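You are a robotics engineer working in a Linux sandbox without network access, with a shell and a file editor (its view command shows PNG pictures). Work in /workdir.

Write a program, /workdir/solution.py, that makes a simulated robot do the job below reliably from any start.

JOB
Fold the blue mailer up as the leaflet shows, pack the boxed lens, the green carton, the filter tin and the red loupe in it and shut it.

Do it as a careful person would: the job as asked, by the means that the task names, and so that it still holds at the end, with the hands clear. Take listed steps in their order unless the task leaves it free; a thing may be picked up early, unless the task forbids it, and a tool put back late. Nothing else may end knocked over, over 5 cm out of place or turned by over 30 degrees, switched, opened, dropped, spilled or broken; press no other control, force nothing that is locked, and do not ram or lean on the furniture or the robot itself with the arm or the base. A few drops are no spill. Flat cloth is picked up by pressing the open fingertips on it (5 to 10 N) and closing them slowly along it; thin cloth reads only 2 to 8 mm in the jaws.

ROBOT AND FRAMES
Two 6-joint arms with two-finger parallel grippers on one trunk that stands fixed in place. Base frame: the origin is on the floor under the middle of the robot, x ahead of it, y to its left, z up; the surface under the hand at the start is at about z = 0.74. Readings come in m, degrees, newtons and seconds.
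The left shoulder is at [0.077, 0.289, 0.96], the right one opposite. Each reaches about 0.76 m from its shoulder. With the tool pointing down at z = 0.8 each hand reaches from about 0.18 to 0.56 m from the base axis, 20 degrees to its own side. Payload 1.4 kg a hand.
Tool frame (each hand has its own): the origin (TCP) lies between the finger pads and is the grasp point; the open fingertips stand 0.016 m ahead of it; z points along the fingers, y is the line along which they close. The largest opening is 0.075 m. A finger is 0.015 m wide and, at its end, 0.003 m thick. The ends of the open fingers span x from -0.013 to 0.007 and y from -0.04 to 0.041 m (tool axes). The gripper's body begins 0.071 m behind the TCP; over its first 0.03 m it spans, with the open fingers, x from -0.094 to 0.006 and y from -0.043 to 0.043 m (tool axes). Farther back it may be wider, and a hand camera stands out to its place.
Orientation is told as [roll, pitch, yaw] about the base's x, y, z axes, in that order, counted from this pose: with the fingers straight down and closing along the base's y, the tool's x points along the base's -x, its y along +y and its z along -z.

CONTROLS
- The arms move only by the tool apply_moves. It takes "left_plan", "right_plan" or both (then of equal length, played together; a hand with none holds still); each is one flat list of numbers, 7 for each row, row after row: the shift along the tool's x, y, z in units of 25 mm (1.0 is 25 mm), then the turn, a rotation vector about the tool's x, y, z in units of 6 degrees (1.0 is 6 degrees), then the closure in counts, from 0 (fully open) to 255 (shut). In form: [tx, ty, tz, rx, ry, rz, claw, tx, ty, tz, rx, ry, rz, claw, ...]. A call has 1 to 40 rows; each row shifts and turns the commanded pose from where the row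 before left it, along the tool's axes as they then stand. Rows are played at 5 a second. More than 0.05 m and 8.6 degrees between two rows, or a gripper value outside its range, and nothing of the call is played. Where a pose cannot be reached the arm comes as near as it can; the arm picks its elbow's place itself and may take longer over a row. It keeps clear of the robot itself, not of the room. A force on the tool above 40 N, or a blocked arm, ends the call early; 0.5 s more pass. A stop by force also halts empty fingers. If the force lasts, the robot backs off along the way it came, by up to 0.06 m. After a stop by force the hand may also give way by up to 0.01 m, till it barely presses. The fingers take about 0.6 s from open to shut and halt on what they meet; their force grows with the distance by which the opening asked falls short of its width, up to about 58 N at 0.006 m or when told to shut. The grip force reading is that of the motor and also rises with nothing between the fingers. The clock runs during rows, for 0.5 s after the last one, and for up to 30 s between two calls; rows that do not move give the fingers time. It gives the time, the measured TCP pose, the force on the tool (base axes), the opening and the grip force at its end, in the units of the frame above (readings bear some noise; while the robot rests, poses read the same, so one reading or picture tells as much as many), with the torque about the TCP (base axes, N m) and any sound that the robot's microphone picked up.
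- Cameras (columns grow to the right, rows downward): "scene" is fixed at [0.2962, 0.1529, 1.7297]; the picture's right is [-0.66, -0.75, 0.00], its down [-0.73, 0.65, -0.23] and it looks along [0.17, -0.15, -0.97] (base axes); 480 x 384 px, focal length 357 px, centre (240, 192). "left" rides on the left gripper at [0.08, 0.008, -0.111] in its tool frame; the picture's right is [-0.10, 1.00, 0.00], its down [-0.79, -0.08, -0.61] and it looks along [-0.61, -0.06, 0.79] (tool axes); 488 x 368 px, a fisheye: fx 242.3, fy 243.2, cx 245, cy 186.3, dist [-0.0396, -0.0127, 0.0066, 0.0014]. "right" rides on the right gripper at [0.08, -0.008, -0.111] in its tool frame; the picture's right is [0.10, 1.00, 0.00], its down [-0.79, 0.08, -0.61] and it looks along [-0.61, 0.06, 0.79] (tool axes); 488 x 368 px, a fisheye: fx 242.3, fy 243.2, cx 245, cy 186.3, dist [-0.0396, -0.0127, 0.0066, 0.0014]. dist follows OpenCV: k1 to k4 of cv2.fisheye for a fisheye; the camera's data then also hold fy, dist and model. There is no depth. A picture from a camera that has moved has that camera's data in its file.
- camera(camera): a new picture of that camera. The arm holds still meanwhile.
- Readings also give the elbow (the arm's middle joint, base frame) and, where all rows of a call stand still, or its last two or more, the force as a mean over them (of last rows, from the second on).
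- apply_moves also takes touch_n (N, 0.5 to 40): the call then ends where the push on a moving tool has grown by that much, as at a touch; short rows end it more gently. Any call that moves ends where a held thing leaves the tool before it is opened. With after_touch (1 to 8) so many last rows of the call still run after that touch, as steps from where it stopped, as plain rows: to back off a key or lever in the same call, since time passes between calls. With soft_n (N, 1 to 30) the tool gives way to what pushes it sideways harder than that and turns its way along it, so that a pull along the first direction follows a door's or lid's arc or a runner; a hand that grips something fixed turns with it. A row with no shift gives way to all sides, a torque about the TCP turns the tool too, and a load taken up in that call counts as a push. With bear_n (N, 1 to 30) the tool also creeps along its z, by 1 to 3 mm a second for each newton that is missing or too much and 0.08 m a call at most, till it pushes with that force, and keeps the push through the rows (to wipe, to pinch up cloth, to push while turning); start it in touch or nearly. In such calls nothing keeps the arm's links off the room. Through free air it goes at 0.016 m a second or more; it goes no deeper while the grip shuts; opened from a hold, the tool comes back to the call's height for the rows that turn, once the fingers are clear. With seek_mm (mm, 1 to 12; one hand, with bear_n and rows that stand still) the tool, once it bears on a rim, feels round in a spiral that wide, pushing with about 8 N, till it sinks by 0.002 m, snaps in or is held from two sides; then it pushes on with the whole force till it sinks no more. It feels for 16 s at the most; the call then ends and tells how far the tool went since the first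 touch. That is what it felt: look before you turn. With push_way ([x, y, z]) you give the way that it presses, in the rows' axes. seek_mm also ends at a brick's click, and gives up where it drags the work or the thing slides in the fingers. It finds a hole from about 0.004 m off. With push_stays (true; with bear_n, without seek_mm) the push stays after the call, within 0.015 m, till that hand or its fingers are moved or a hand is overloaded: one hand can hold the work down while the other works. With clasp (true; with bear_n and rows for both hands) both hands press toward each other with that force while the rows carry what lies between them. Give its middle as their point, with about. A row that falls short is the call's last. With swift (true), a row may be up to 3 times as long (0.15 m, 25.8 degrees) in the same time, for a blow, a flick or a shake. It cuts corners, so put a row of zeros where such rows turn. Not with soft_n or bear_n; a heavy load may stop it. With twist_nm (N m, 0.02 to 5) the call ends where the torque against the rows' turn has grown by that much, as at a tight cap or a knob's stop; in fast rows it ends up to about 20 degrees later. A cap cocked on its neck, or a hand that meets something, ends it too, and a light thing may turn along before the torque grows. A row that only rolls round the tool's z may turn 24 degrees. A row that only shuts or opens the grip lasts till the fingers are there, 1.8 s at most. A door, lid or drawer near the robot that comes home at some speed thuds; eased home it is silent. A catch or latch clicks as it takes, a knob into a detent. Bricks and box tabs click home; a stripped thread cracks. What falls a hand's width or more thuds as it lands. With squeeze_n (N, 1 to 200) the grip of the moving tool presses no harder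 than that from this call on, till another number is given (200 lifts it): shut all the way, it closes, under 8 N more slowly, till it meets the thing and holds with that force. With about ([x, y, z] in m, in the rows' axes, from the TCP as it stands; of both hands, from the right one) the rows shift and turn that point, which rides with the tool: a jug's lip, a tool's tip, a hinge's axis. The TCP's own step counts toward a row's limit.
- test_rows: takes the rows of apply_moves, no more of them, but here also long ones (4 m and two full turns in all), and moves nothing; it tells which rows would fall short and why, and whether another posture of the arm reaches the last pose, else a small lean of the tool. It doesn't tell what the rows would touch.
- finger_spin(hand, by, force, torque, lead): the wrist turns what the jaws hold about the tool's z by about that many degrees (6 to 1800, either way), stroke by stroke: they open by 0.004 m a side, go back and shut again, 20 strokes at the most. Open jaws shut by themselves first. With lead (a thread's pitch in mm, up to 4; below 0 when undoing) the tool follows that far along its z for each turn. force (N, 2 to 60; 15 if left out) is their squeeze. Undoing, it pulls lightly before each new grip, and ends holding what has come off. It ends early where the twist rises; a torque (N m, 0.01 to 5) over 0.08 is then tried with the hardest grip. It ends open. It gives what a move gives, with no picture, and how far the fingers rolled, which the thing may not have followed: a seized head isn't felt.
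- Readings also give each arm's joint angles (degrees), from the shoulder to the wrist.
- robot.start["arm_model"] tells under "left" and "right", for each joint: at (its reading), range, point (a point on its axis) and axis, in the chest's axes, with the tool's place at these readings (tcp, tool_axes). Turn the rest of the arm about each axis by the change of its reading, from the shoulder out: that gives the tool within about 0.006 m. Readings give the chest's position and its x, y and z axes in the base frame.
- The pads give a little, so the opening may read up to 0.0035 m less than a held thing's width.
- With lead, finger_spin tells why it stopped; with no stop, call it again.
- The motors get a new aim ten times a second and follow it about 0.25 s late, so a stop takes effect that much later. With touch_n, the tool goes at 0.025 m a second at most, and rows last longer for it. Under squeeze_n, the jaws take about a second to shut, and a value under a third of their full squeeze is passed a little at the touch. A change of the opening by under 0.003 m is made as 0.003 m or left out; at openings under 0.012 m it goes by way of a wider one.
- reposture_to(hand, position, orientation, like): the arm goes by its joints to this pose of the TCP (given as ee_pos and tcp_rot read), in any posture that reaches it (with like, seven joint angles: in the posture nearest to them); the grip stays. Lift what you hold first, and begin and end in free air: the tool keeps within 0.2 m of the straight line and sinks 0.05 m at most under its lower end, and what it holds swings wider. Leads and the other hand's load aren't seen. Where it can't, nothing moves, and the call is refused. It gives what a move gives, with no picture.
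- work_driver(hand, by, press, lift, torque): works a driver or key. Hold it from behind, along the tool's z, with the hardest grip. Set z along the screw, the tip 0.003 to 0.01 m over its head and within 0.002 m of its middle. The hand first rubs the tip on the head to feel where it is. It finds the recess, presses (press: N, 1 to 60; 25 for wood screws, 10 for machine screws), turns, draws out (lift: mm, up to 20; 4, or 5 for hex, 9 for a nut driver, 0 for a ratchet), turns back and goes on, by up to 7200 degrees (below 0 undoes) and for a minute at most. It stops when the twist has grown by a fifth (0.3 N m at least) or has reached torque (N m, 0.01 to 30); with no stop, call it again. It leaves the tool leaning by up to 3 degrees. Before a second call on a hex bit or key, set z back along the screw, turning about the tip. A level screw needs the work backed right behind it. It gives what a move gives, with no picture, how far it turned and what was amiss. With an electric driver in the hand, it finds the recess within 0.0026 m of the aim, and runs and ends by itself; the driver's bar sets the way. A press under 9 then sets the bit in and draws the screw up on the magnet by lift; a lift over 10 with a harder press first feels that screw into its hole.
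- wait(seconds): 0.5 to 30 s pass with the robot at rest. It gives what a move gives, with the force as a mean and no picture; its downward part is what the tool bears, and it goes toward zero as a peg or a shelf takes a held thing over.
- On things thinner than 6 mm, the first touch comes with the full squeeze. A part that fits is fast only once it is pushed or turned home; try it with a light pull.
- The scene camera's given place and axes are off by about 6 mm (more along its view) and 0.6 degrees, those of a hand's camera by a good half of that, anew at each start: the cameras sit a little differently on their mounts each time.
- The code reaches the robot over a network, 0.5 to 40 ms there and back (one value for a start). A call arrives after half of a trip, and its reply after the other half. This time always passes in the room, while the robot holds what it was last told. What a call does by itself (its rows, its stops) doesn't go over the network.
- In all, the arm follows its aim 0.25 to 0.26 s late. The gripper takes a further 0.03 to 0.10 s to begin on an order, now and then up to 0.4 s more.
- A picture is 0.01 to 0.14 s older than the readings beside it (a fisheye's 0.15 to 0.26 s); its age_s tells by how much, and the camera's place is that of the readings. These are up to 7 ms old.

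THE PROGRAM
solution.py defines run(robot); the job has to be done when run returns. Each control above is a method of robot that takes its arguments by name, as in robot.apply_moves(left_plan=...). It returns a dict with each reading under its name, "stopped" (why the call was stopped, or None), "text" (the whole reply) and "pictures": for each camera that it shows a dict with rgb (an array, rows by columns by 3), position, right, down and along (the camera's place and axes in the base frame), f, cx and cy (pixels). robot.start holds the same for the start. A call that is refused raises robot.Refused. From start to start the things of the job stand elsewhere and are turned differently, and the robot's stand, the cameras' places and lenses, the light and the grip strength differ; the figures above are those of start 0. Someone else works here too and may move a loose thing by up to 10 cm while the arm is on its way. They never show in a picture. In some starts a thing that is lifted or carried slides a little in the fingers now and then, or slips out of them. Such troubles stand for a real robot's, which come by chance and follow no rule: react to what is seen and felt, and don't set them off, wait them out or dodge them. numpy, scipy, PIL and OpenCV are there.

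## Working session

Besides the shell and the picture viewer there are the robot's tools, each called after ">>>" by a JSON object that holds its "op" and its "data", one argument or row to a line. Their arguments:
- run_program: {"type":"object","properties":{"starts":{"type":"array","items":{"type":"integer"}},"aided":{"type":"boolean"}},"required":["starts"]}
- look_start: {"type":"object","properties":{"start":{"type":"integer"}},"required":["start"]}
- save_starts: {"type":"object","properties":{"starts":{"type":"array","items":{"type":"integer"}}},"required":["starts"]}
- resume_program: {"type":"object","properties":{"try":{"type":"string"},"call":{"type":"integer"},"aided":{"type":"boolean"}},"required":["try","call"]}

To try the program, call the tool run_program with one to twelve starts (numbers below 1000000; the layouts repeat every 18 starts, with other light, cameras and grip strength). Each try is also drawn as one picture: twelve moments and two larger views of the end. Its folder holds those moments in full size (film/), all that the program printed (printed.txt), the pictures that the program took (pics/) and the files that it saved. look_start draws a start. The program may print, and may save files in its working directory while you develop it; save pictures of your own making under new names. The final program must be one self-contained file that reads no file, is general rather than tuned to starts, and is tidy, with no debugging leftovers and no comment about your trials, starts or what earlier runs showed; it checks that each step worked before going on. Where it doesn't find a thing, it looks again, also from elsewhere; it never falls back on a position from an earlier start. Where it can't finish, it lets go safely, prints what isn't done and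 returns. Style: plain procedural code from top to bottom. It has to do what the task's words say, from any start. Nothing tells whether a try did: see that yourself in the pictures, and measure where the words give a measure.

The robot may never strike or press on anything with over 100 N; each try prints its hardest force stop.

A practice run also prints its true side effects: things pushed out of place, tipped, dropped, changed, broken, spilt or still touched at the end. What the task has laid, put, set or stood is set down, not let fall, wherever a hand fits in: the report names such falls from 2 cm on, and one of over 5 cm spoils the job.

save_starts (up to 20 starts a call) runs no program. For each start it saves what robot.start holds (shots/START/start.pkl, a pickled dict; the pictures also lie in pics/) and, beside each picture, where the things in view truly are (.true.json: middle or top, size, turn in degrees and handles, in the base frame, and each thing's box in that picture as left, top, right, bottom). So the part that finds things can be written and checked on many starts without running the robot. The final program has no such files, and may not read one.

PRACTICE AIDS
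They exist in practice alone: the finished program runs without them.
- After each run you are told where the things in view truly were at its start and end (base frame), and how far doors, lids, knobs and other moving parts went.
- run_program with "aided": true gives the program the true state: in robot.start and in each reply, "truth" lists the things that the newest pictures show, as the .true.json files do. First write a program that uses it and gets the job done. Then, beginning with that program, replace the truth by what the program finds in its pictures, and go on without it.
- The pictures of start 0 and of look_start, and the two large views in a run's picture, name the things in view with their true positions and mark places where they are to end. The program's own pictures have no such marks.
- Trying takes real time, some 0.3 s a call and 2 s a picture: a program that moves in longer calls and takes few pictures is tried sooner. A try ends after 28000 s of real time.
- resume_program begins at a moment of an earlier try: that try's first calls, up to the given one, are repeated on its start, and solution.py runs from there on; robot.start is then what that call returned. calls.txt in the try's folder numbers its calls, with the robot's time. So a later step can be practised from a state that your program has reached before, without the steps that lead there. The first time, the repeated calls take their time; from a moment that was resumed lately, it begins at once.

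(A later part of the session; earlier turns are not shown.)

>>> {"op": "run_program", "data": {
  "starts": [100,101,102,103,104,105,106,107,108,109,110,111]
}}

```text
start 100: the program ran to its end; ended at 1902 s after 802 calls; force stops 0; side effects: none; picture: runs/131_start100/film.png
truly, at the start (base frame, m): blue mailer middle [0.377, -0.048, 0.741], turned -102.0 degrees; boxed lens middle [0.492, 0.329, 0.753], turned -46.0 degrees; blue mailer inside top [0.381, -0.049, 0.743], turned -102.0 degrees; green carton middle [0.586, 0.184, 0.751], turned 20.0 degrees; filter tin middle [0.408, -0.352, 0.75], turned -168.0 degrees; red loupe middle [0.522, -0.463, 0.754], turned -145.0 degrees; blue mailer right inner wall middle [0.339, -0.231, 0.741], turned to 0.0 degrees (shut 90.0, open 0.0); blue mailer right wall top middle [0.346, -0.199, 0.741], turned to 0.0 degrees (shut 90.0, open 0.0); blue mailer right outer wall middle [0.352, -0.168, 0.741], turned to -0.0 degrees (shut 90.0, open 0.0); blue mailer right front ear middle [0.269, -0.144, 0.741], turned to -0.0 degrees (shut 90.0, open 0.0); blue mailer right back ear middle [0.438, -0.179, 0.741], turned to 0.0 degrees (shut 90.0, open 0.0); blue mailer front wall middle [0.291, -0.03, 0.741], turned to -0.0 degrees (shut 90.0, open 0.0); blue mailer right lid wing middle [0.528, -0.185, 0.741], turned to 0.0 degrees (shut 90.0, open 0.0); blue mailer back wall middle [0.464, -0.066, 0.741], turned to -0.0 degrees (shut 90.0, open 0.0); blue mailer lid middle [0.548, -0.083, 0.741], turned to -0.0 degrees (shut 90.0, open 0.0); blue mailer left outer wall middle [0.402, 0.072, 0.741], turned to -0.0 degrees (shut 90.0, open 0.0)
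truly, at the end (base frame, m): blue mailer middle [0.415, 0.003, 0.741], turned -92.0 degrees; boxed lens middle [0.447, 0.03, 0.756], turned -3.0 degrees; blue mailer inside top [0.419, 0.002, 0.743], turned -92.0 degrees; green carton middle [0.441, -0.024, 0.754], turned -5.0 degrees; filter tin middle [0.395, 0.029, 0.753], turned -91.0 degrees; red loupe middle [0.389, -0.03, 0.757], turned -47.0 degrees; blue mailer right wall top middle [0.411, -0.088, 0.8], turned to 80.4 degrees (shut 90.0, open 0.0); blue mailer left wall top middle [0.419, 0.093, 0.8], turned to 89.3 degrees (shut 90.0, open 0.0); blue mailer right outer wall middle [0.411, -0.091, 0.771], turned to 89.6 degrees (shut 90.0, open 0.0); blue mailer right inner wall middle [0.411, -0.084, 0.772], turned to 98.7 degrees (shut 90.0, open 0.0); blue mailer left outer wall middle [0.419, 0.096, 0.771], turned to 89.5 degrees (shut 90.0, open 0.0); blue mailer right lid wing middle [0.412, -0.075, 0.776], turned to 102.1 degrees (shut 90.0, open 0.0); blue mailer left inner wall middle [0.418, 0.089, 0.771], turned to 90.0 degrees (shut 90.0, open 0.0); blue mailer left lid wing middle [0.418, 0.08, 0.776], turned to 103.3 degrees (shut 90.0, open 0.0); blue mailer lid middle [0.415, 0.003, 0.797], turned to 91.2 degrees (shut 90.0, open 0.0); blue mailer front wall middle [0.356, 0.005, 0.77], turned to 89.5 degrees (shut 90.0, open 0.0)
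truly, parts that move: blue mailer right inner wall turns from 90 (shut) to 0 (open) degrees: 0 at the start, -0.1 to 109.6 on the way, 98.7 at the end; blue mailer right wall top turns from 90 (shut) to 0 (open) degrees: 0 at the start, -0.2 to 98.2 on the way, 80.4 at the end; blue mailer right outer wall turns from 90 (shut) to 0 (open) degrees: -0 at the start, -0.1 to 90.8 on the way, 89.6 at the end; blue mailer right front ear turns from 90 (shut) to 0 (open) degrees: -0 at the start, -77.5 to 168.7 on the way, 89.5 at the end; blue mailer right back ear turns from 90 (shut) to 0 (open) degrees: 0 at the start, 0 to 172 on the way, 89.5 at the end; blue mailer front wall turns from 90 (shut) to 0 (open) degrees: -0 at the start, -0.1 to 161.4 on the way, 89.5 at the end; blue mailer right lid wing turns from 90 (shut) to 0 (open) degrees: 0 at the start, -0.7 to 172 on the way, 102.1 at the end; blue mailer back wall turns from 90 (shut) to 0 (open) degrees: -0 at the start, -0.1 to 131.3 on the way, 91.3 at the end
Trying to pack the boxed lens: the fingers have not caught the boxed lens squarely.
The mailer is folded, packed and shut.

start 101: the program ran to its end; ended at 1918 s after 817 calls; force stops 0; side effects: none; picture: runs/131_start101/film.png
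truly, at the start (base frame, m): blue mailer middle [0.486, -0.035, 0.741], turned 75.0 degrees; boxed lens middle [0.336, 0.29, 0.753], turned -96.0 degrees; blue mailer inside top [0.482, -0.034, 0.743], turned 75.0 degrees; green carton middle [0.622, 0.265, 0.751], turned -84.0 degrees; filter tin middle [0.637, -0.287, 0.75], turned -132.0 degrees; red loupe middle [0.415, -0.309, 0.754], turned 77.0 degrees; blue mailer right lid wing middle [0.343, 0.111, 0.741], turned to 0.0 degrees (shut 90.0, open 0.0); blue mailer tuck flap middle [0.238, 0.032, 0.741], turned to -0.0 degrees (shut 90.0, open 0.0); blue mailer lid middle [0.317, 0.011, 0.741], turned to -0.0 degrees (shut 90.0, open 0.0); blue mailer left lid wing middle [0.289, -0.089, 0.741], turned to 0.0 degrees (shut 90.0, open 0.0); blue mailer left back ear middle [0.372, -0.124, 0.741], turned to 0.0 degrees (shut 90.0, open 0.0); blue mailer right back ear middle [0.432, 0.1, 0.741], turned to 0.0 degrees (shut 90.0, open 0.0); blue mailer back wall middle [0.401, -0.012, 0.741], turned to -0.0 degrees (shut 90.0, open 0.0); blue mailer left wall top middle [0.445, -0.184, 0.741], turned to 0.0 degrees (shut 90.0, open 0.0); blue mailer left inner wall middle [0.437, -0.215, 0.741], turned to 0.0 degrees (shut 90.0, open 0.0); blue mailer left outer wall middle [0.454, -0.153, 0.741], turned to -0.0 degrees (shut 90.0, open 0.0)
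truly, at the end (base frame, m): blue mailer middle [0.419, 0.013, 0.741], turned -87.0 degrees; boxed lens middle [0.444, 0.039, 0.756], turned 1.0 degrees; blue mailer inside top [0.423, 0.013, 0.743], turned -87.0 degrees; green carton middle [0.446, -0.013, 0.754], turned -178.0 degrees; filter tin middle [0.395, 0.041, 0.753], turned -9.0 degrees; red loupe middle [0.395, -0.017, 0.757], turned -80.0 degrees; blue mailer left wall top middle [0.413, 0.103, 0.8], turned to 88.9 degrees (shut 90.0, open 0.0); blue mailer right wall top middle [0.424, -0.077, 0.8], turned to 82.1 degrees (shut 90.0, open 0.0); blue mailer left outer wall middle [0.413, 0.107, 0.771], turned to 89.5 degrees (shut 90.0, open 0.0); blue mailer right outer wall middle [0.424, -0.08, 0.771], turned to 89.6 degrees (shut 90.0, open 0.0); blue mailer left inner wall middle [0.414, 0.099, 0.771], turned to 90.4 degrees (shut 90.0, open 0.0); blue mailer right inner wall middle [0.423, -0.073, 0.772], turned to 97.1 degrees (shut 90.0, open 0.0); blue mailer left lid wing middle [0.414, 0.091, 0.776], turned to 101.6 degrees (shut 90.0, open 0.0); blue mailer right lid wing middle [0.423, -0.064, 0.776], turned to 103.1 degrees (shut 90.0, open 0.0); blue mailer front wall middle [0.359, 0.01, 0.77], turned to 89.5 degrees (shut 90.0, open 0.0); blue mailer tuck flap middle [0.366, 0.01, 0.769], turned to 95.7 degrees (shut 90.0, open 0.0)
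truly, parts that move: blue mailer right lid wing turns from 90 (shut) to 0 (open) degrees: 0 at the start, -0.6 to 172 on the way, 103.1 at the end; blue mailer tuck flap turns from 90 (shut) to 0 (open) degrees: -0 at the start, -0 to 172 on the way, 95.7 at the end; blue mailer lid turns from 90 (shut) to 0 (open) degrees: -0 at the start, -1.5 to 91.5 on the way, 91.2 at the end; blue mailer left lid wing turns from 90 (shut) to 0 (open) degrees: 0 at the start, -1 to 172 on the way, 101.6 at the end; blue mailer left back ear turns from 90 (shut) to 0 (open) degrees: 0 at the start, -0.1 to 172 on the way, 89.5 at the end; blue mailer right back ear turns from 90 (shut) to 0 (open) degrees: 0 at the start, 0 to 172 on the way, 89.5 at the end; blue mailer back wall turns from 90 (shut) to 0 (open) degrees: -0 at the start, -0.2 to 133.6 on the way, 91.2 at the end; blue mailer left wall top turns from 90 (shut) to 0 (open) degrees: 0 at the start, -0.1 to 99.2 on the way, 88.9 at the end
The mailer is folded, packed and shut.

start 102: the program ran to its end; ended at 2013 s after 834 calls; force stops 0; side effects: none; picture: runs/131_start102/film.png
truly, at the start (base frame, m): blue mailer middle [0.416, -0.07, 0.741], turned 75.0 degrees; boxed lens middle [0.382, 0.319, 0.753], turned 64.0 degrees; blue mailer inside top [0.412, -0.069, 0.743], turned 75.0 degrees; green carton middle [0.492, 0.244, 0.751], turned -17.0 degrees; filter tin middle [0.239, -0.294, 0.75], turned -136.0 degrees; red loupe middle [0.409, -0.34, 0.754], turned 98.0 degrees; blue mailer left back ear middle [0.302, -0.159, 0.741], turned to 0.0 degrees (shut 90.0, open 0.0); blue mailer left lid wing middle [0.22, -0.124, 0.741], turned to 0.0 degrees (shut 90.0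, open 0.0); blue mailer left outer wall middle [0.385, -0.188, 0.741], turned to -0.0 degrees (shut 90.0, open 0.0); blue mailer back wall middle [0.331, -0.047, 0.741], turned to -0.0 degrees (shut 90.0, open 0.0); blue mailer left wall top middle [0.376, -0.219, 0.741], turned to 0.0 degrees (shut 90.0, open 0.0); blue mailer right lid wing middle [0.273, 0.076, 0.741], turned to 0.0 degrees (shut 90.0, open 0.0); blue mailer left inner wall middle [0.368, -0.25, 0.741], turned to 0.0 degrees (shut 90.0, open 0.0); blue mailer lid middle [0.248, -0.024, 0.741], turned to -0.0 degrees (shut 90.0, open 0.0); blue mailer right back ear middle [0.362, 0.065, 0.741], turned to 0.0 degrees (shut 90.0, open 0.0); blue mailer left front ear middle [0.47, -0.204, 0.741], turned to -0.0 degrees (shut 90.0, open 0.0)
truly, at the end (base frame, m): blue mailer middle [0.4, 0.006, 0.741], turned -88.0 degrees; boxed lens middle [0.429, 0.033, 0.756], turned -180.0 degrees; blue mailer inside top [0.404, 0.006, 0.743], turned -88.0 degrees; green carton middle [0.428, -0.02, 0.754], turned -1.0 degrees; filter tin middle [0.374, 0.033, 0.753], turned -171.0 degrees; red loupe middle [0.376, -0.026, 0.757], turned -150.0 degrees; blue mailer left wall top middle [0.397, 0.097, 0.8], turned to 89.8 degrees (shut 90.0, open 0.0); blue mailer left outer wall middle [0.397, 0.1, 0.771], turned to 89.5 degrees (shut 90.0, open 0.0); blue mailer right wall top middle [0.403, -0.084, 0.8], turned to 89.1 degrees (shut 90.0, open 0.0); blue mailer left inner wall middle [0.397, 0.093, 0.771], turned to 89.5 degrees (shut 90.0, open 0.0); blue mailer left lid wing middle [0.397, 0.084, 0.776], turned to 100.7 degrees (shut 90.0, open 0.0); blue mailer right outer wall middle [0.403, -0.087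, 0.771], turned to 89.5 degrees (shut 90.0, open 0.0); blue mailer right inner wall middle [0.403, -0.08, 0.771], turned to 90.2 degrees (shut 90.0, open 0.0); blue mailer right lid wing middle [0.402, -0.071, 0.776], turned to 103.1 degrees (shut 90.0, open 0.0); blue mailer lid middle [0.4, 0.006, 0.797], turned to 91.2 degrees (shut 90.0, open 0.0); blue mailer front wall middle [0.34, 0.004, 0.77], turned to 89.4 degrees (shut 90.0, open 0.0)
truly, parts that move: blue mailer left back ear turns from 90 (shut) to 0 (open) degrees: 0 at the start, -0.3 to 172 on the way, 89.5 at the end; blue mailer left lid wing turns from 90 (shut) to 0 (open) degrees: 0 at the start, -1.2 to 172 on the way, 100.7 at the end; blue mailer left outer wall turns from 90 (shut) to 0 (open) degrees: -0 at the start, -0 to 90.6 on the way, 89.5 at the end; blue mailer back wall turns from 90 (shut) to 0 (open) degrees: -0 at the start, -0 to 134.1 on the way, 91.3 at the end; blue mailer left wall top turns from 90 (shut) to 0 (open) degrees: 0 at the start, 0 to 99.3 on the way, 89.8 at the end; blue mailer right lid wing turns from 90 (shut) to 0 (open) degrees: 0 at the start, -0.9 to 172 on the way, 103.1 at the end; blue mailer left inner wall turns from 90 (shut) to 0 (open) degrees: 0 at the start, 0 to 111.2 on the way, 89.5 at the end; blue mailer lid turns from 90 (shut) to 0 (open) degrees: -0 at the start, -1.4 to 91.2 on the way, 91.2 at the end
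The mailer is folded, packed and shut.

start 103: the program ran to its end; ended at 2483 s after 826 calls; force stops 0; side effects: none; picture: runs/131_start103/film.png
truly, at the start (base frame, m): blue mailer middle [0.325, 0.035, 0.741], turned -69.0 degrees; boxed lens middle [0.545, 0.278, 0.753], turned 35.0 degrees; blue mailer inside top [0.329, 0.036, 0.743], turned -69.0 degrees; green carton middle [0.374, 0.357, 0.751], turned 43.0 degrees; filter tin middle [0.401, -0.243, 0.75], turned -48.0 degrees; red loupe middle [0.264, -0.294, 0.754], turned 16.0 degrees; blue mailer left back ear middle [0.365, 0.174, 0.741], turned to 0.0 degrees (shut 90.0, open 0.0); blue mailer left outer wall middle [0.281, 0.149, 0.741], turned to -0.0 degrees (shut 90.0, open 0.0); blue mailer left wall top middle [0.27, 0.179, 0.741], turned to 0.0 degrees (shut 90.0, open 0.0); blue mailer left lid wing middle [0.452, 0.194, 0.741], turned to 0.0 degrees (shut 90.0, open 0.0); blue mailer back wall middle [0.408, 0.066, 0.741], turned to -0.0 degrees (shut 90.0, open 0.0); blue mailer left inner wall middle [0.259, 0.209, 0.741], turned to 0.0 degrees (shut 90.0, open 0.0); blue mailer right front ear middle [0.285, -0.105, 0.741], turned to -0.0 degrees (shut 90.0, open 0.0); blue mailer right outer wall middle [0.369, -0.08, 0.741], turned to -0.0 degrees (shut 90.0, open 0.0); blue mailer right wall top middle [0.38, -0.11, 0.741], turned to 0.0 degrees (shut 90.0, open 0.0); blue mailer lid middle [0.488, 0.097, 0.741], turned to -0.0 degrees (shut 90.0, open 0.0)
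truly, at the end (base frame, m): blue mailer middle [0.386, 0.005, 0.741], turned -93.0 degrees; blue mailer right wall top middle [0.382, -0.085, 0.8], turned to 83.7 degrees (shut 90.0, open 0.0); blue mailer right outer wall middle [0.382, -0.088, 0.771], turned to 89.6 degrees (shut 90.0, open 0.0); blue mailer right inner wall middle [0.382, -0.081, 0.772], turned to 95.5 degrees (shut 90.0, open 0.0); blue mailer lid middle [0.387, 0.005, 0.797], turned to 91.3 degrees (shut 90.0, open 0.0); blue mailer front wall middle [0.327, 0.008, 0.77], turned to 89.5 degrees (shut 90.0, open 0.0); blue mailer tuck flap middle [0.333, 0.008, 0.769], turned to 96.0 degrees (shut 90.0, open 0.0); blue mailer back wall middle [0.445, 0.003, 0.771], turned to 91.2 degrees (shut 90.0, open 0.0)
truly, parts that move: blue mailer left back ear turns from 90 (shut) to 0 (open) degrees: 0 at the start, -0.8 to 172 on the way, 89.5 at the end; blue mailer left outer wall turns from 90 (shut) to 0 (open) degrees: -0 at the start, -0 to 91.1 on the way, 89.6 at the end; blue mailer left wall top turns from 90 (shut) to 0 (open) degrees: 0 at the start, 0 to 99 on the way, 81.7 at the end; blue mailer left lid wing turns from 90 (shut) to 0 (open) degrees: 0 at the start, -0.1 to 172 on the way, 100 at the end; blue mailer back wall turns from 90 (shut) to 0 (open) degrees: -0 at the start, -0 to 134.6 on the way, 91.2 at the end; blue mailer left inner wall turns from 90 (shut) to 0 (open) degrees: 0 at the start, 0 to 107.7 on the way, 97.5 at the end; blue mailer right front ear turns from 90 (shut) to 0 (open) degrees: -0 at the start, -78.9 to 170.5 on the way, 89.5 at the end; blue mailer right outer wall turns from 90 (shut) to 0 (open) degrees: -0 at the start, -0 to 90.6 on the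 way, 89.6 at the end
Trying to clear the boxed lens away: the boxed lens is no longer where it was.
Trying to shut the lid: the lid has sprung up.
The mailer is folded, packed and shut.

start 104: the program ran to its end; ended at 599 s after 288 calls; force stops 0; side effects: none; picture: runs/131_start104/film.png
truly, at the start (base frame, m): blue mailer middle [0.432, -0.122, 0.741], turned 0.0 degrees; boxed lens middle [0.39, 0.236, 0.753], turned -85.0 degrees; blue mailer inside top [0.432, -0.118, 0.743], turned 0.0 degrees; green carton middle [0.289, 0.302, 0.751], turned -104.0 degrees; filter tin middle [0.349, -0.301, 0.75], turned 94.0 degrees; red loupe middle [0.322, -0.437, 0.754], turned 65.0 degrees; blue mailer left lid wing middle [0.328, 0.054, 0.741], turned to 0.0 degrees (shut 90.0, open 0.0); blue mailer left back ear middle [0.316, -0.035, 0.741], turned to 0.0 degrees (shut 90.0, open 0.0); blue mailer lid middle [0.432, 0.053, 0.741], turned to -0.0 degrees (shut 90.0, open 0.0); blue mailer left wall top middle [0.277, -0.122, 0.741], turned to -0.0 degrees (shut 90.0, open 0.0); blue mailer left inner wall middle [0.245, -0.122, 0.741], turned to -0.0 degrees (shut 90.0, open 0.0); blue mailer left outer wall middle [0.309, -0.122, 0.741], turned to -0.0 degrees (shut 90.0, open 0.0); blue mailer tuck flap middle [0.431, 0.135, 0.741], turned to -0.0 degrees (shut 90.0, open 0.0); blue mailer back wall middle [0.432, -0.034, 0.741], turned to -0.0 degrees (shut 90.0, open 0.0); blue mailer left front ear middle [0.316, -0.209, 0.741], turned to -0.0 degrees (shut 90.0, open 0.0); blue mailer front wall middle [0.432, -0.21, 0.741], turned to 0.0 degrees (shut 90.0, open 0.0)
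truly, at the end (base frame, m): blue mailer middle [0.398, -0.035, 0.742], turned -11.0 degrees; boxed lens middle [0.461, 0.39, 0.753], turned -31.0 degrees; blue mailer inside top [0.398, -0.031, 0.743], turned -11.0 degrees; green carton middle [0.581, 0.39, 0.751], turned 28.0 degrees; filter tin middle [0.441, -0.408, 0.75], turned -106.0 degrees; red loupe middle [0.322, -0.437, 0.754], turned 65.0 degrees; blue mailer tuck flap middle [0.445, 0.218, 0.742], turned to 1.2 degrees (shut 90.0, open 0.0); blue mailer left lid wing middle [0.328, 0.156, 0.742], turned to 0.0 degrees (shut 90.0, open 0.0); blue mailer lid middle [0.43, 0.136, 0.741], turned to 0.0 degrees (shut 90.0, open 0.0); blue mailer front wall middle [0.382, -0.12, 0.751], turned to 18.6 degrees (shut 90.0, open 0.0); blue mailer left front ear middle [0.268, -0.098, 0.75], turned to -0.1 degrees (shut 90.0, open 0.0); blue mailer left back ear middle [0.299, 0.071, 0.742], turned to 0.0 degrees (shut 90.0, open 0.0); blue mailer right front ear middle [0.496, -0.14, 0.75], turned to 0.0 degrees (shut 90.0, open 0.0); blue mailer back wall middle [0.414, 0.051, 0.742], turned to -0.0 degrees (shut 90.0, open 0.0); blue mailer right lid wing middle [0.531, 0.119, 0.742], turned to 1.0 degrees (shut 90.0, open 0.0); blue mailer left outer wall middle [0.277, -0.013, 0.742], turned to -0.0 degrees (shut 90.0, open 0.0)
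truly, parts that move: blue mailer left lid wing turns from 90 (shut) to 0 (open) degrees: 0 at the start, 0 to 0 on the way, 0 at the end; blue mailer left back ear turns from 90 (shut) to 0 (open) degrees: 0 at the start, 0 to 0 on the way, 0 at the end; blue mailer lid turns from 90 (shut) to 0 (open) degrees: -0 at the start, -0 to -0 on the way, 0 at the end; blue mailer left wall top turns from 90 (shut) to 0 (open) degrees: -0 at the start, -0 to -0 on the way, 0 at the end; blue mailer left inner wall turns from 90 (shut) to 0 (open) degrees: -0 at the start, -0 to -0 on the way, -0 at the end; blue mailer left outer wall turns from 90 (shut) to 0 (open) degrees: -0 at the start, -0 to -0 on the way, -0 at the end; blue mailer tuck flap turns from 90 (shut) to 0 (open) degrees: -0 at the start, -0 to 17 on the way, 1.2 at the end; blue mailer back wall turns from 90 (shut) to 0 (open) degrees: -0 at the start, -0 to -0 on the way, -0 at the end
Trying to fold the tuck flap: the right arm was stopped: stopped in row 13 (right hand): the arm was blocked (hand on something outside); the commanded pose is now the measured one.
Trying to fold the tuck flap: a crease does not give way.
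Trying to fold the tuck flap: the right arm was stopped: stopped in row 13 (right hand): the arm was blocked (hand on something outside); the commanded pose is now the measured one.
Not done: fold the tuck flap, fold the back wall, fold the front wall, turn the mailer, fold the right back ear, fold the right front ear, crease the right side, lock the right side, fold the left back ear, fold the left front ear, crease the left side, lock the left side, fold the lid's wings, straighten the mailer, pack the boxed lens, pack the green carton, pack the filter tin, pack the red loupe, shut the lid.

start 105: the program ran to its end; ended at 2064 s after 865 calls; force stops 0; side effects: none; picture: runs/131_start105/film.png
truly, at the start (base frame, m): blue mailer middle [0.409, -0.049, 0.741], turned -109.0 degrees; boxed lens middle [0.576, 0.228, 0.753], turned -111.0 degrees; blue mailer inside top [0.413, -0.05, 0.743], turned -109.0 degrees; green carton middle [0.465, 0.236, 0.751], turned 135.0 degrees; filter tin middle [0.616, -0.313, 0.75], turned -62.0 degrees; red loupe middle [0.442, -0.297, 0.754], turned 111.0 degrees; blue mailer right outer wall middle [0.369, -0.164, 0.741], turned to -0.0 degrees (shut 90.0, open 0.0); blue mailer right wall top middle [0.358, -0.195, 0.741], turned to 0.0 degrees (shut 90.0, open 0.0); blue mailer right inner wall middle [0.348, -0.225, 0.741], turned to 0.0 degrees (shut 90.0, open 0.0); blue mailer right front ear middle [0.289, -0.13, 0.741], turned to -0.0 degrees (shut 90.0, open 0.0); blue mailer right back ear middle [0.453, -0.187, 0.741], turned to 0.0 degrees (shut 90.0, open 0.0); blue mailer front wall middle [0.326, -0.02, 0.741], turned to 0.0 degrees (shut 90.0, open 0.0); blue mailer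 back wall middle [0.493, -0.078, 0.741], turned to -0.0 degrees (shut 90.0, open 0.0); blue mailer right lid wing middle [0.541, -0.204, 0.741], turned to 0.0 degrees (shut 90.0, open 0.0); blue mailer lid middle [0.574, -0.106, 0.741], turned to -0.0 degrees (shut 90.0, open 0.0); blue mailer left outer wall middle [0.45, 0.067, 0.741], turned to -0.0 degrees (shut 90.0, open 0.0)
truly, at the end (base frame, m): blue mailer middle [0.421, 0.002, 0.741], turned -92.0 degrees; boxed lens middle [0.452, 0.028, 0.756], turned -2.0 degrees; blue mailer inside top [0.425, 0.002, 0.743], turned -92.0 degrees; green carton middle [0.447, -0.023, 0.754], turned -4.0 degrees; filter tin middle [0.4, 0.031, 0.753], turned 38.0 degrees; red loupe middle [0.394, -0.027, 0.757], turned -150.0 degrees; blue mailer left wall top middle [0.424, 0.093, 0.8], turned to 89.9 degrees (shut 90.0, open 0.0); blue mailer right wall top middle [0.417, -0.088, 0.8], turned to 88.8 degrees (shut 90.0, open 0.0); blue mailer left outer wall middle [0.424, 0.096, 0.771], turned to 89.5 degrees (shut 90.0, open 0.0); blue mailer right outer wall middle [0.417, -0.091, 0.771], turned to 89.5 degrees (shut 90.0, open 0.0); blue mailer left inner wall middle [0.424, 0.089, 0.771], turned to 89.4 degrees (shut 90.0, open 0.0); blue mailer left lid wing middle [0.424, 0.08, 0.776], turned to 103.2 degrees (shut 90.0, open 0.0); blue mailer right inner wall middle [0.417, -0.084, 0.771], turned to 90.5 degrees (shut 90.0, open 0.0); blue mailer right lid wing middle [0.418, -0.075, 0.776], turned to 103.1 degrees (shut 90.0, open 0.0); blue mailer front wall middle [0.361, 0.005, 0.77], turned to 89.4 degrees (shut 90.0, open 0.0); blue mailer tuck flap middle [0.368, 0.004, 0.769], turned to 95.8 degrees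 (shut 90.0, open 0.0)
truly, parts that move: blue mailer right outer wall turns from 90 (shut) to 0 (open) degrees: -0 at the start, -0 to 91.1 on the way, 89.5 at the end; blue mailer right wall top turns from 90 (shut) to 0 (open) degrees: 0 at the start, -0.4 to 97.1 on the way, 88.8 at the end; blue mailer right inner wall turns from 90 (shut) to 0 (open) degrees: 0 at the start, -0.3 to 105.1 on the way, 90.5 at the end; blue mailer right front ear turns from 90 (shut) to 0 (open) degrees: -0 at the start, -72.9 to 170.4 on the way, 89.5 at the end; blue mailer right back ear turns from 90 (shut) to 0 (open) degrees: 0 at the start, 0 to 172 on the way, 89.5 at the end; blue mailer front wall turns from 90 (shut) to 0 (open) degrees: 0 at the start, 0 to 161 on the way, 89.4 at the end; blue mailer back wall turns from 90 (shut) to 0 (open) degrees: -0 at the start, -0.1 to 131.7 on the way, 91.2 at the end; blue mailer right lid wing turns from 90 (shut) to 0 (open) degrees: 0 at the start, -0.4 to 172 on the way, 103.1 at the end
The mailer is folded, packed and shut.

start 106: the program ran to its end; ended at 835 s after 363 calls; force stops 0; side effects: none; picture: runs/131_start106/film.png
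truly, at the start (base frame, m): blue mailer middle [0.458, -0.103, 0.741], turned -117.0 degrees; boxed lens middle [0.385, 0.156, 0.753], turned -27.0 degrees; blue mailer inside top [0.462, -0.105, 0.743], turned -117.0 degrees; green carton middle [0.488, 0.23, 0.751], turned -111.0 degrees; filter tin middle [0.571, -0.542, 0.75], turned -114.0 degrees; red loupe middle [0.411, -0.41, 0.754], turned 66.0 degrees; blue mailer right inner wall middle [0.373, -0.269, 0.741], turned to 0.0 degrees (shut 90.0, open 0.0); blue mailer right wall top middle [0.387, -0.241, 0.741], turned to 0.0 degrees (shut 90.0, open 0.0); blue mailer right outer wall middle [0.402, -0.212, 0.741], turned to -0.0 degrees (shut 90.0, open 0.0); blue mailer right back ear middle [0.482, -0.246, 0.741], turned to 0.0 degrees (shut 90.0, open 0.0); blue mailer right front ear middle [0.328, -0.166, 0.741], turned to -0.0 degrees (shut 90.0, open 0.0); blue mailer front wall middle [0.38, -0.063, 0.741], turned to 0.0 degrees (shut 90.0, open 0.0); blue mailer left front ear middle [0.434, 0.04, 0.741], turned to -0.0 degrees (shut 90.0, open 0.0); blue mailer right lid wing middle [0.567, -0.275, 0.741], turned to 0.0 degrees (shut 90.0, open 0.0); blue mailer back wall middle [0.537, -0.143, 0.741], turned to -0.0 degrees (shut 90.0, open 0.0); blue mailer left outer wall middle [0.514, 0.006, 0.741], turned to -0.0 degrees (shut 90.0, open 0.0)
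truly, at the end (base frame, m): blue mailer middle [0.38, 0.067, 0.742], turned -168.0 degrees; boxed lens middle [0.388, 0.399, 0.753], turned 150.0 degrees; blue mailer inside top [0.38, 0.063, 0.743], turned -168.0 degrees; green carton middle [0.508, 0.408, 0.751], turned -149.0 degrees; filter tin middle [0.571, -0.542, 0.75], turned -114.0 degrees; red loupe middle [0.411, -0.41, 0.754], turned 66.0 degrees; blue mailer front wall middle [0.362, 0.151, 0.751], turned to 18.7 degrees (shut 90.0, open 0.0); blue mailer tuck flap middle [0.433, -0.185, 0.742], turned to 0.0 degrees (shut 90.0, open 0.0); blue mailer right front ear middle [0.248, 0.126, 0.75], turned to -0.1 degrees (shut 90.0, open 0.0); blue mailer right lid wing middle [0.315, -0.127, 0.742], turned to 0.1 degrees (shut 90.0, open 0.0); blue mailer left front ear middle [0.475, 0.174, 0.75], turned to -0.0 degrees (shut 90.0, open 0.0); blue mailer lid middle [0.416, -0.104, 0.741], turned to 0.0 degrees (shut 90.0, open 0.0); blue mailer right back ear middle [0.284, -0.042, 0.742], turned to 0.0 degrees (shut 90.0, open 0.0); blue mailer right outer wall middle [0.26, 0.041, 0.741], turned to -0.0 degrees (shut 90.0, open 0.0); blue mailer left outer wall middle [0.499, 0.092, 0.742], turned to 0.0 degrees (shut 90.0, open 0.0); blue mailer right wall top middle [0.228, 0.034, 0.741], turned to -0.2 degrees (shut 90.0, open 0.0)
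truly, parts that move: blue mailer right inner wall turns from 90 (shut) to 0 (open) degrees: 0 at the start, -0.1 to 0 on the way, -0.1 at the end; blue mailer right wall top turns from 90 (shut) to 0 (open) degrees: 0 at the start, -0.2 to 0 on the way, -0.2 at the end; blue mailer right outer wall turns from 90 (shut) to 0 (open) degrees: -0 at the start, -0.9 to 0.1 on the way, -0 at the end; blue mailer right back ear turns from 90 (shut) to 0 (open) degrees: 0 at the start, -0.1 to 0 on the way, 0 at the end; blue mailer right front ear turns from 90 (shut) to 0 (open) degrees: -0 at the start, -0.1 to -0 on the way, -0.1 at the end; blue mailer front wall turns from 90 (shut) to 0 (open) degrees: 0 at the start, 0 to 43.4 on the way, 18.7 at the end; blue mailer left front ear turns from 90 (shut) to 0 (open) degrees: -0 at the start, -0 to -0 on the way, -0 at the end; blue mailer right lid wing turns from 90 (shut) to 0 (open) degrees: 0 at the start, 0 to 0.1 on the way, 0.1 at the end
Trying to fold the tuck flap: a crease does not give way.
Trying to fold the tuck flap: a crease does not give way.
Trying to fold the tuck flap: a crease does not give way.
Not done: fold the tuck flap, fold the back wall, fold the front wall, turn the mailer, fold the right back ear, fold the right front ear, crease the right side, lock the right side, fold the left back ear, fold the left front ear, crease the left side, lock the left side, fold the lid's wings, straighten the mailer, pack the boxed lens, pack the green carton, pack the filter tin, pack the red loupe, shut the lid.

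start 107: the program ran to its end; ended at 1797 s after 775 calls; force stops 0; side effects: none; picture: runs/131_start107/film.png
truly, at the start (base frame, m): blue mailer middle [0.51, -0.112, 0.741], turned 158.0 degrees; boxed lens middle [0.552, 0.288, 0.753], turned -171.0 degrees; blue mailer inside top [0.509, -0.116, 0.743], turned 158.0 degrees; green carton middle [0.597, 0.107, 0.751], turned -99.0 degrees; filter tin middle [0.416, -0.485, 0.75], turned -173.0 degrees; red loupe middle [0.64, -0.488, 0.754], turned -113.0 degrees; blue mailer right lid wing middle [0.348, -0.235, 0.741], turned to 0.0 degrees (shut 90.0, open 0.0); blue mailer right back ear middle [0.37, -0.148, 0.741], turned to 0.0 degrees (shut 90.0, open 0.0); blue mailer right inner wall middle [0.338, -0.041, 0.741], turned to -0.0 degrees (shut 90.0, open 0.0); blue mailer right wall top middle [0.367, -0.053, 0.741], turned to -0.0 degrees (shut 90.0, open 0.0); blue mailer right outer wall middle [0.397, -0.065, 0.741], turned to -0.0 degrees (shut 90.0, open 0.0); blue mailer lid middle [0.444, -0.273, 0.741], turned to -0.0 degrees (shut 90.0, open 0.0); blue mailer back wall middle [0.477, -0.194, 0.741], turned to -0.0 degrees (shut 90.0, open 0.0); blue mailer tuck flap middle [0.412, -0.35, 0.741], turned to -0.0 degrees (shut 90.0, open 0.0); blue mailer right front ear middle [0.436, 0.012, 0.741], turned to -0.0 degrees (shut 90.0, open 0.0); blue mailer left lid wing middle [0.539, -0.314, 0.741], turned to 0.0 degrees (shut 90.0, open 0.0)
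truly, at the end (base frame, m): blue mailer middle [0.425, 0.01, 0.741], turned -90.0 degrees; boxed lens middle [0.453, 0.036, 0.756], turned -3.0 degrees; blue mailer inside top [0.429, 0.01, 0.743], turned -90.0 degrees; green carton middle [0.45, -0.016, 0.754], turned 177.0 degrees; filter tin middle [0.397, 0.038, 0.753], turned -72.0 degrees; red loupe middle [0.398, -0.019, 0.757], turned -30.0 degrees; blue mailer left wall top middle [0.426, 0.1, 0.8], turned to 90.1 degrees (shut 90.0, open 0.0); blue mailer left lid wing middle [0.421, 0.087, 0.798], turned to 101.9 degrees (shut 90.0, open 0.0); blue mailer left outer wall middle [0.426, 0.103, 0.771], turned to 89.5 degrees (shut 90.0, open 0.0); blue mailer right wall top middle [0.424, -0.08, 0.8], turned to 89.0 degrees (shut 90.0, open 0.0); blue mailer right outer wall middle [0.424, -0.084, 0.771], turned to 89.5 degrees (shut 90.0, open 0.0); blue mailer right lid wing middle [0.42, -0.067, 0.798], turned to 103.0 degrees (shut 90.0, open 0.0); blue mailer right inner wall middle [0.424, -0.077, 0.771], turned to 90.3 degrees (shut 90.0, open 0.0); blue mailer tuck flap middle [0.371, 0.01, 0.81], turned to 102.2 degrees (shut 90.0, open 0.0); blue mailer lid middle [0.428, 0.01, 0.817], turned to 70.5 degrees (shut 90.0, open 0.0); blue mailer front wall middle [0.366, 0.01, 0.77], turned to 89.2 degrees (shut 90.0, open 0.0)
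truly, parts that move: blue mailer right lid wing turns from 90 (shut) to 0 (open) degrees: 0 at the start, -0.8 to 172 on the way, 103 at the end; blue mailer right back ear turns from 90 (shut) to 0 (open) degrees: 0 at the start, -0.1 to 172 on the way, 89.5 at the end; blue mailer right inner wall turns from 90 (shut) to 0 (open) degrees: -0 at the start, -0.2 to 108.5 on the way, 90.3 at the end; blue mailer right wall top turns from 90 (shut) to 0 (open) degrees: -0 at the start, -0.2 to 98.7 on the way, 89 at the end; blue mailer right outer wall turns from 90 (shut) to 0 (open) degrees: -0 at the start, -0.2 to 90.9 on the way, 89.5 at the end; blue mailer lid turns from 90 (shut) to 0 (open) degrees: -0 at the start, -1.1 to 91.1 on the way, 70.5 at the end; blue mailer back wall turns from 90 (shut) to 0 (open) degrees: -0 at the start, -0.1 to 133.5 on the way, 91.2 at the end; blue mailer tuck flap turns from 90 (shut) to 0 (open) degrees: -0 at the start, -0 to 172 on the way, 102.2 at the end
Trying to pack the green carton: the fingers do not get down beside the green carton.
The mailer is folded, packed and shut.

start 108: the program ran to its end; ended at 1860 s after 795 calls; force stops 0; side effects: none; picture: runs/131_start108/film.png
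truly, at the start (base frame, m): blue mailer middle [0.554, -0.024, 0.741], turned 78.0 degrees; boxed lens middle [0.384, 0.222, 0.753], turned -65.0 degrees; blue mailer inside top [0.55, -0.023, 0.743], turned 78.0 degrees; green carton middle [0.519, 0.338, 0.751], turned 26.0 degrees; filter tin middle [0.403, -0.342, 0.75], turned 164.0 degrees; red loupe middle [0.544, -0.312, 0.754], turned -17.0 degrees; blue mailer left lid wing middle [0.361, -0.09, 0.741], turned to 0.0 degrees (shut 90.0, open 0.0); blue mailer right lid wing middle [0.402, 0.113, 0.741], turned to 0.0 degrees (shut 90.0, open 0.0); blue mailer tuck flap middle [0.302, 0.028, 0.741], turned to -0.0 degrees (shut 90.0, open 0.0); blue mailer lid middle [0.383, 0.011, 0.741], turned to -0.0 degrees (shut 90.0, open 0.0); blue mailer left back ear middle [0.446, -0.12, 0.741], turned to 0.0 degrees (shut 90.0, open 0.0); blue mailer right back ear middle [0.492, 0.107, 0.741], turned to 0.0 degrees (shut 90.0, open 0.0); blue mailer back wall middle [0.467, -0.006, 0.741], turned to -0.0 degrees (shut 90.0, open 0.0); blue mailer left inner wall middle [0.516, -0.206, 0.741], turned to 0.0 degrees (shut 90.0, open 0.0); blue mailer left wall top middle [0.523, -0.175, 0.741], turned to 0.0 degrees (shut 90.0, open 0.0); blue mailer left outer wall middle [0.529, -0.144, 0.741], turned to -0.0 degrees (shut 90.0, open 0.0)
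truly, at the end (base frame, m): blue mailer middle [0.4, -0.007, 0.741], turned -93.0 degrees; boxed lens middle [0.43, 0.016, 0.756], turned -3.0 degrees; blue mailer inside top [0.404, -0.007, 0.743], turned -93.0 degrees; green carton middle [0.425, -0.036, 0.754], turned -4.0 degrees; filter tin middle [0.376, 0.025, 0.753], turned -57.0 degrees; red loupe middle [0.372, -0.035, 0.757], turned -66.0 degrees; blue mailer right wall top middle [0.395, -0.097, 0.8], turned to 89.4 degrees (shut 90.0, open 0.0); blue mailer left wall top middle [0.405, 0.083, 0.8], turned to 88.4 degrees (shut 90.0, open 0.0); blue mailer right outer wall middle [0.395, -0.101, 0.771], turned to 89.5 degrees (shut 90.0, open 0.0); blue mailer left outer wall middle [0.405, 0.086, 0.771], turned to 89.5 degrees (shut 90.0, open 0.0); blue mailer right inner wall middle [0.395, -0.093, 0.771], turned to 89.9 degrees (shut 90.0, open 0.0); blue mailer left inner wall middle [0.405, 0.079, 0.771], turned to 90.9 degrees (shut 90.0, open 0.0); blue mailer right lid wing middle [0.396, -0.084, 0.776], turned to 103.1 degrees (shut 90.0, open 0.0); blue mailer left lid wing middle [0.404, 0.071, 0.776], turned to 101.4 degrees (shut 90.0, open 0.0); blue mailer front wall middle [0.341, -0.004, 0.77], turned to 89.2 degrees (shut 90.0, open 0.0); blue mailer tuck flap middle [0.344, -0.004, 0.769], turned to 88.5 degrees (shut 90.0, open 0.0)
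truly, parts that move: blue mailer left lid wing turns from 90 (shut) to 0 (open) degrees: 0 at the start, -0.7 to 172 on the way, 101.4 at the end; blue mailer right lid wing turns from 90 (shut) to 0 (open) degrees: 0 at the start, -1.3 to 172 on the way, 103.1 at the end; blue mailer tuck flap turns from 90 (shut) to 0 (open) degrees: -0 at the start, -0 to 164.3 on the way, 88.5 at the end; blue mailer lid turns from 90 (shut) to 0 (open) degrees: -0 at the start, -1.9 to 91.1 on the way, 91 at the end; blue mailer left back ear turns from 90 (shut) to 0 (open) degrees: 0 at the start, 0 to 172 on the way, 89.5 at the end; blue mailer right back ear turns from 90 (shut) to 0 (open) degrees: 0 at the start, 0 to 172 on the way, 89.5 at the end; blue mailer back wall turns from 90 (shut) to 0 (open) degrees: -0 at the start, -0 to 133.9 on the way, 91.2 at the end; blue mailer left inner wall turns from 90 (shut) to 0 (open) degrees: 0 at the start, 0 to 110.6 on the way, 90.9 at the end
The mailer is folded, packed and shut.

start 109: the program ran to its end; ended at 1904 s after 816 calls; force stops 0; side effects: none; picture: runs/131_start109/film.png
truly, at the start (base frame, m): blue mailer middle [0.426, 0.044, 0.741], turned 145.0 degrees; boxed lens middle [0.304, 0.465, 0.753], turned 174.0 degrees; blue mailer inside top [0.424, 0.041, 0.743], turned 145.0 degrees; green carton middle [0.387, 0.293, 0.751], turned -65.0 degrees; filter tin middle [0.238, -0.251, 0.75], turned 77.0 degrees; red loupe middle [0.368, -0.317, 0.754], turned 46.0 degrees; blue mailer lid middle [0.325, -0.098, 0.741], turned to -0.0 degrees (shut 90.0, open 0.0); blue mailer back wall middle [0.375, -0.028, 0.741], turned to -0.0 degrees (shut 90.0, open 0.0);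 blue mailer tuck flap middle [0.277, -0.165, 0.741], turned to -0.0 degrees (shut 90.0, open 0.0); blue mailer right lid wing middle [0.24, -0.039, 0.741], turned to 0.0 degrees (shut 90.0, open 0.0); blue mailer left lid wing middle [0.408, -0.159, 0.741], turned to 0.0 degrees (shut 90.0, open 0.0); blue mailer right back ear middle [0.281, 0.041, 0.741], turned to 0.0 degrees (shut 90.0, open 0.0); blue mailer right inner wall middle [0.274, 0.152, 0.741], turned to 0.0 degrees (shut 90.0, open 0.0); blue mailer right wall top middle [0.3, 0.134, 0.741], turned to 0.0 degrees (shut 90.0, open 0.0); blue mailer left back ear middle [0.47, -0.094, 0.741], turned to 0.0 degrees (shut 90.0, open 0.0); blue mailer right outer wall middle [0.326, 0.115, 0.741], turned to -0.0 degrees (shut 90.0, open 0.0)
truly, at the end (base frame, m): blue mailer middle [0.4, -0.005, 0.741], turned -92.0 degrees; boxed lens middle [0.43, 0.018, 0.756], turned 176.0 degrees; blue mailer inside top [0.404, -0.005, 0.743], turned -92.0 degrees; green carton middle [0.424, -0.033, 0.754], turned -6.0 degrees; filter tin middle [0.373, 0.027, 0.753], turned 18.0 degrees; red loupe middle [0.375, -0.034, 0.757], turned 176.0 degrees; blue mailer left wall top middle [0.403, 0.085, 0.8], turned to 88.7 degrees (shut 90.0, open 0.0); blue mailer right wall top middle [0.397, -0.095, 0.8], turned to 88.6 degrees (shut 90.0, open 0.0); blue mailer left outer wall middle [0.403, 0.088, 0.771], turned to 89.5 degrees (shut 90.0, open 0.0); blue mailer right outer wall middle [0.397, -0.099, 0.771], turned to 89.5 degrees (shut 90.0, open 0.0); blue mailer left inner wall middle [0.403, 0.081, 0.771], turned to 90.6 degrees (shut 90.0, open 0.0); blue mailer right inner wall middle [0.398, -0.091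, 0.771], turned to 90.7 degrees (shut 90.0, open 0.0); blue mailer left lid wing middle [0.403, 0.073, 0.776], turned to 100.6 degrees (shut 90.0, open 0.0); blue mailer right lid wing middle [0.398, -0.082, 0.777], turned to 103.1 degrees (shut 90.0, open 0.0); blue mailer lid middle [0.401, -0.005, 0.797], turned to 90.8 degrees (shut 90.0, open 0.0); blue mailer front wall middle [0.341, -0.003, 0.77], turned to 89.2 degrees (shut 90.0, open 0.0)
truly, parts that move: blue mailer lid turns from 90 (shut) to 0 (open) degrees: -0 at the start, -2.8 to 91.1 on the way, 90.8 at the end; blue mailer back wall turns from 90 (shut) to 0 (open) degrees: -0 at the start, -0 to 135 on the way, 91.2 at the end; blue mailer tuck flap turns from 90 (shut) to 0 (open) degrees: -0 at the start, -0 to 164.1 on the way, 88.8 at the end; blue mailer right lid wing turns from 90 (shut) to 0 (open) degrees: 0 at the start, -0.8 to 172 on the way, 103.1 at the end; blue mailer left lid wing turns from 90 (shut) to 0 (open) degrees: 0 at the start, -0.5 to 172 on the way, 100.6 at the end; blue mailer right back ear turns from 90 (shut) to 0 (open) degrees: 0 at the start, -1.4 to 172 on the way, 89.5 at the end; blue mailer right inner wall turns from 90 (shut) to 0 (open) degrees: 0 at the start, 0 to 109.1 on the way, 90.7 at the end; blue mailer right wall top turns from 90 (shut) to 0 (open) degrees: 0 at the start, -0.1 to 98.5 on the way, 88.6 at the end
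Trying to pack the boxed lens: the fingers have not caught the boxed lens squarely.
The mailer is folded, packed and shut.

start 110: the program ran to its end; ended at 406 s after 225 calls; force stops 0; side effects: none; picture: runs/131_start110/film.png
truly, at the start (base frame, m): blue mailer middle [0.338, -0.044, 0.741], turned -125.0 degrees; boxed lens middle [0.407, 0.303, 0.753], turned 112.0 degrees; blue mailer inside top [0.341, -0.046, 0.743], turned -125.0 degrees; green carton middle [0.207, 0.219, 0.751], turned -23.0 degrees; filter tin middle [0.294, -0.278, 0.75], turned -35.0 degrees; red loupe middle [0.27, -0.458, 0.754], turned -85.0 degrees; blue mailer right back ear middle [0.341, -0.189, 0.741], turned to 0.0 degrees (shut 90.0, open 0.0); blue mailer front wall middle [0.266, 0.007, 0.741], turned to 0.0 degrees (shut 90.0, open 0.0); blue mailer right wall top middle [0.248, -0.17, 0.741], turned to 0.0 degrees (shut 90.0, open 0.0); blue mailer right inner wall middle [0.23, -0.196, 0.741], turned to 0.0 degrees (shut 90.0, open 0.0); blue mailer right outer wall middle [0.267, -0.144, 0.741], turned to -0.0 degrees (shut 90.0, open 0.0); blue mailer right lid wing middle [0.421, -0.23, 0.741], turned to 0.0 degrees (shut 90.0, open 0.0); blue mailer left front ear middle [0.335, 0.101, 0.741], turned to -0.0 degrees (shut 90.0, open 0.0); blue mailer left outer wall middle [0.409, 0.056, 0.741], turned to -0.0 degrees (shut 90.0, open 0.0); blue mailer back wall middle [0.41, -0.095, 0.741], turned to -0.0 degrees (shut 90.0, open 0.0); blue mailer right front ear middle [0.2, -0.088, 0.741], turned to -0.0 degrees (shut 90.0, open 0.0)
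truly, at the end (base frame, m): blue mailer middle [0.338, -0.044, 0.742], turned -125.0 degrees; boxed lens middle [0.386, 0.403, 0.753], turned 150.0 degrees; blue mailer inside top [0.341, -0.046, 0.743], turned -125.0 degrees; green carton middle [0.207, 0.219, 0.751], turned -23.0 degrees; filter tin middle [0.294, -0.278, 0.75], turned -35.0 degrees; red loupe middle [0.27, -0.458, 0.754], turned -85.0 degrees; blue mailer right inner wall middle [0.23, -0.196, 0.742], turned to -0.0 degrees (shut 90.0, open 0.0); blue mailer right back ear middle [0.341, -0.189, 0.742], turned to 0.0 degrees (shut 90.0, open 0.0); blue mailer right lid wing middle [0.421, -0.23, 0.742], turned to 0.0 degrees (shut 90.0, open 0.0); blue mailer right wall top middle [0.248, -0.17, 0.742], turned to -0.0 degrees (shut 90.0, open 0.0); blue mailer right outer wall middle [0.267, -0.144, 0.742], turned to 0.0 degrees (shut 90.0, open 0.0); blue mailer left front ear middle [0.335, 0.101, 0.742], turned to 0.0 degrees (shut 90.0, open 0.0); blue mailer lid middle [0.48, -0.145, 0.742], turned to 0.0 degrees (shut 90.0, open 0.0); blue mailer left inner wall middle [0.446, 0.108, 0.742], turned to 0.0 degrees (shut 90.0, open 0.0); blue mailer right front ear middle [0.2, -0.088, 0.742], turned to -0.0 degrees (shut 90.0, open 0.0); blue mailer back wall middle [0.41, -0.095, 0.742], turned to -0.0 degrees (shut 90.0, open 0.0)
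truly, parts that move: blue mailer right back ear turns from 90 (shut) to 0 (open) degrees: 0 at the start, 0 to 0 on the way, 0 at the end; blue mailer front wall turns from 90 (shut) to 0 (open) degrees: 0 at the start, 0 to 0 on the way, 0 at the end; blue mailer right wall top turns from 90 (shut) to 0 (open) degrees: 0 at the start, 0 to 0 on the way, -0 at the end; blue mailer right inner wall turns from 90 (shut) to 0 (open) degrees: 0 at the start, 0 to 0 on the way, -0 at the end; blue mailer right outer wall turns from 90 (shut) to 0 (open) degrees: -0 at the start, -0 to -0 on the way, 0 at the end; blue mailer right lid wing turns from 90 (shut) to 0 (open) degrees: 0 at the start, 0 to 0 on the way, 0 at the end; blue mailer left front ear turns from 90 (shut) to 0 (open) degrees: -0 at the start, -0 to -0 on the way, 0 at the end; blue mailer left outer wall turns from 90 (shut) to 0 (open) degrees: -0 at the start, -0 to -0 on the way, 0 at the end
Trying to clear the green carton away: the left arm fell short of a pose.
Trying to clear the green carton away: the left arm fell short of a pose.
Trying to clear the green carton away: the left arm fell short of a pose.
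Trying to clear the green carton away: the left arm fell short of a pose.
Trying to clear the green carton away: the left arm fell short of a pose.
Trying to clear the green carton away: the left arm fell short of a pose.
Not done: clear the green carton away, clear the filter tin away, clear the red loupe away, slide the mailer into place, crease the front wall, fold the tuck flap, fold the back wall, fold the front wall, turn the mailer, fold the right back ear, fold the right front ear, crease the right side, lock the right side, fold the left back ear, fold the left front ear, crease the left side, lock the left side, fold the lid's wings, straighten the mailer, pack the boxed lens, pack the green carton, pack the filter tin, pack the red loupe, shut the lid.

start 111: the program ran to its end; ended at 2013 s after 840 calls; force stops 0; side effects: none; picture: runs/131_start111/film.png
truly, at the start (base frame, m): blue mailer middle [0.401, 0.036, 0.741], turned -69.0 degrees; boxed lens middle [0.477, 0.282, 0.753], turned -69.0 degrees; blue mailer inside top [0.405, 0.037, 0.743], turned -69.0 degrees; green carton middle [0.351, 0.294, 0.751], turned 22.0 degrees; filter tin middle [0.354, -0.229, 0.75], turned 145.0 degrees; red loupe middle [0.66, -0.083, 0.754], turned -6.0 degrees; blue mailer left wall top middle [0.346, 0.181, 0.741], turned to 0.0 degrees (shut 90.0, open 0.0); blue mailer left inner wall middle [0.335, 0.21, 0.741], turned to 0.0 degrees (shut 90.0, open 0.0); blue mailer right front ear middle [0.361, -0.104, 0.741], turned to -0.0 degrees (shut 90.0, open 0.0); blue mailer left outer wall middle [0.357, 0.15, 0.741], turned to -0.0 degrees (shut 90.0, open 0.0); blue mailer left back ear middle [0.441, 0.175, 0.741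], turned to 0.0 degrees (shut 90.0, open 0.0); blue mailer front wall middle [0.319, 0.005, 0.741], turned to 0.0 degrees (shut 90.0, open 0.0); blue mailer left front ear middle [0.279, 0.113, 0.741], turned to -0.0 degrees (shut 90.0, open 0.0); blue mailer right outer wall middle [0.444, -0.079, 0.741], turned to -0.0 degrees (shut 90.0, open 0.0); blue mailer right wall top middle [0.456, -0.109, 0.741], turned to 0.0 degrees (shut 90.0, open 0.0); blue mailer right inner wall middle [0.467, -0.139, 0.741], turned to 0.0 degrees (shut 90.0, open 0.0)
truly, at the end (base frame, m): blue mailer middle [0.403, 0.011, 0.741], turned -88.0 degrees; boxed lens middle [0.432, 0.037, 0.756], turned 0.0 degrees; blue mailer inside top [0.407, 0.011, 0.743], turned -88.0 degrees; green carton middle [0.432, -0.014, 0.754], turned -179.0 degrees; filter tin middle [0.377, 0.039, 0.753], turned -116.0 degrees; red loupe middle [0.38, -0.02, 0.757], turned -65.0 degrees; blue mailer left wall top middle [0.4, 0.101, 0.8], turned to 89.6 degrees (shut 90.0, open 0.0); blue mailer left outer wall middle [0.4, 0.105, 0.771], turned to 89.5 degrees (shut 90.0, open 0.0); blue mailer right wall top middle [0.405, -0.079, 0.8], turned to 86.7 degrees (shut 90.0, open 0.0); blue mailer left inner wall middle [0.4, 0.097, 0.771], turned to 89.7 degrees (shut 90.0, open 0.0); blue mailer left lid wing middle [0.4, 0.088, 0.776], turned to 103.3 degrees (shut 90.0, open 0.0); blue mailer right outer wall middle [0.406, -0.082, 0.771], turned to 89.5 degrees (shut 90.0, open 0.0); blue mailer right inner wall middle [0.405, -0.075, 0.771], turned to 92.6 degrees (shut 90.0, open 0.0); blue mailer right lid wing middle [0.405, -0.066, 0.776], turned to 103.1 degrees (shut 90.0, open 0.0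); blue mailer front wall middle [0.343, 0.009, 0.77], turned to 89.4 degrees (shut 90.0, open 0.0); blue mailer lid middle [0.403, 0.011, 0.797], turned to 91.1 degrees (shut 90.0, open 0.0)
truly, parts that move: blue mailer left wall top turns from 90 (shut) to 0 (open) degrees: 0 at the start, -0.3 to 99.4 on the way, 89.6 at the end; blue mailer left inner wall turns from 90 (shut) to 0 (open) degrees: 0 at the start, -0.2 to 105.7 on the way, 89.7 at the end; blue mailer right front ear turns from 90 (shut) to 0 (open) degrees: -0 at the start, -75.9 to 170.6 on the way, 89.5 at the end; blue mailer left outer wall turns from 90 (shut) to 0 (open) degrees: -0 at the start, -0.6 to 90.6 on the way, 89.5 at the end; blue mailer left back ear turns from 90 (shut) to 0 (open) degrees: 0 at the start, -0.3 to 172 on the way, 89.5 at the end; blue mailer front wall turns from 90 (shut) to 0 (open) degrees: 0 at the start, 0 to 161.2 on the way, 89.4 at the end; blue mailer left front ear turns from 90 (shut) to 0 (open) degrees: -0 at the start, -75.9 to 170.6 on the way, 89.5 at the end; blue mailer right outer wall turns from 90 (shut) to 0 (open) degrees: -0 at the start, -0 to 91 on the way, 89.5 at the end
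Trying to clear the filter tin away: the right arm was stopped: stopped in row 8 (right hand): the held thing left the tool; the commanded pose is now the measured one.
The mailer is folded, packed and shut.
```

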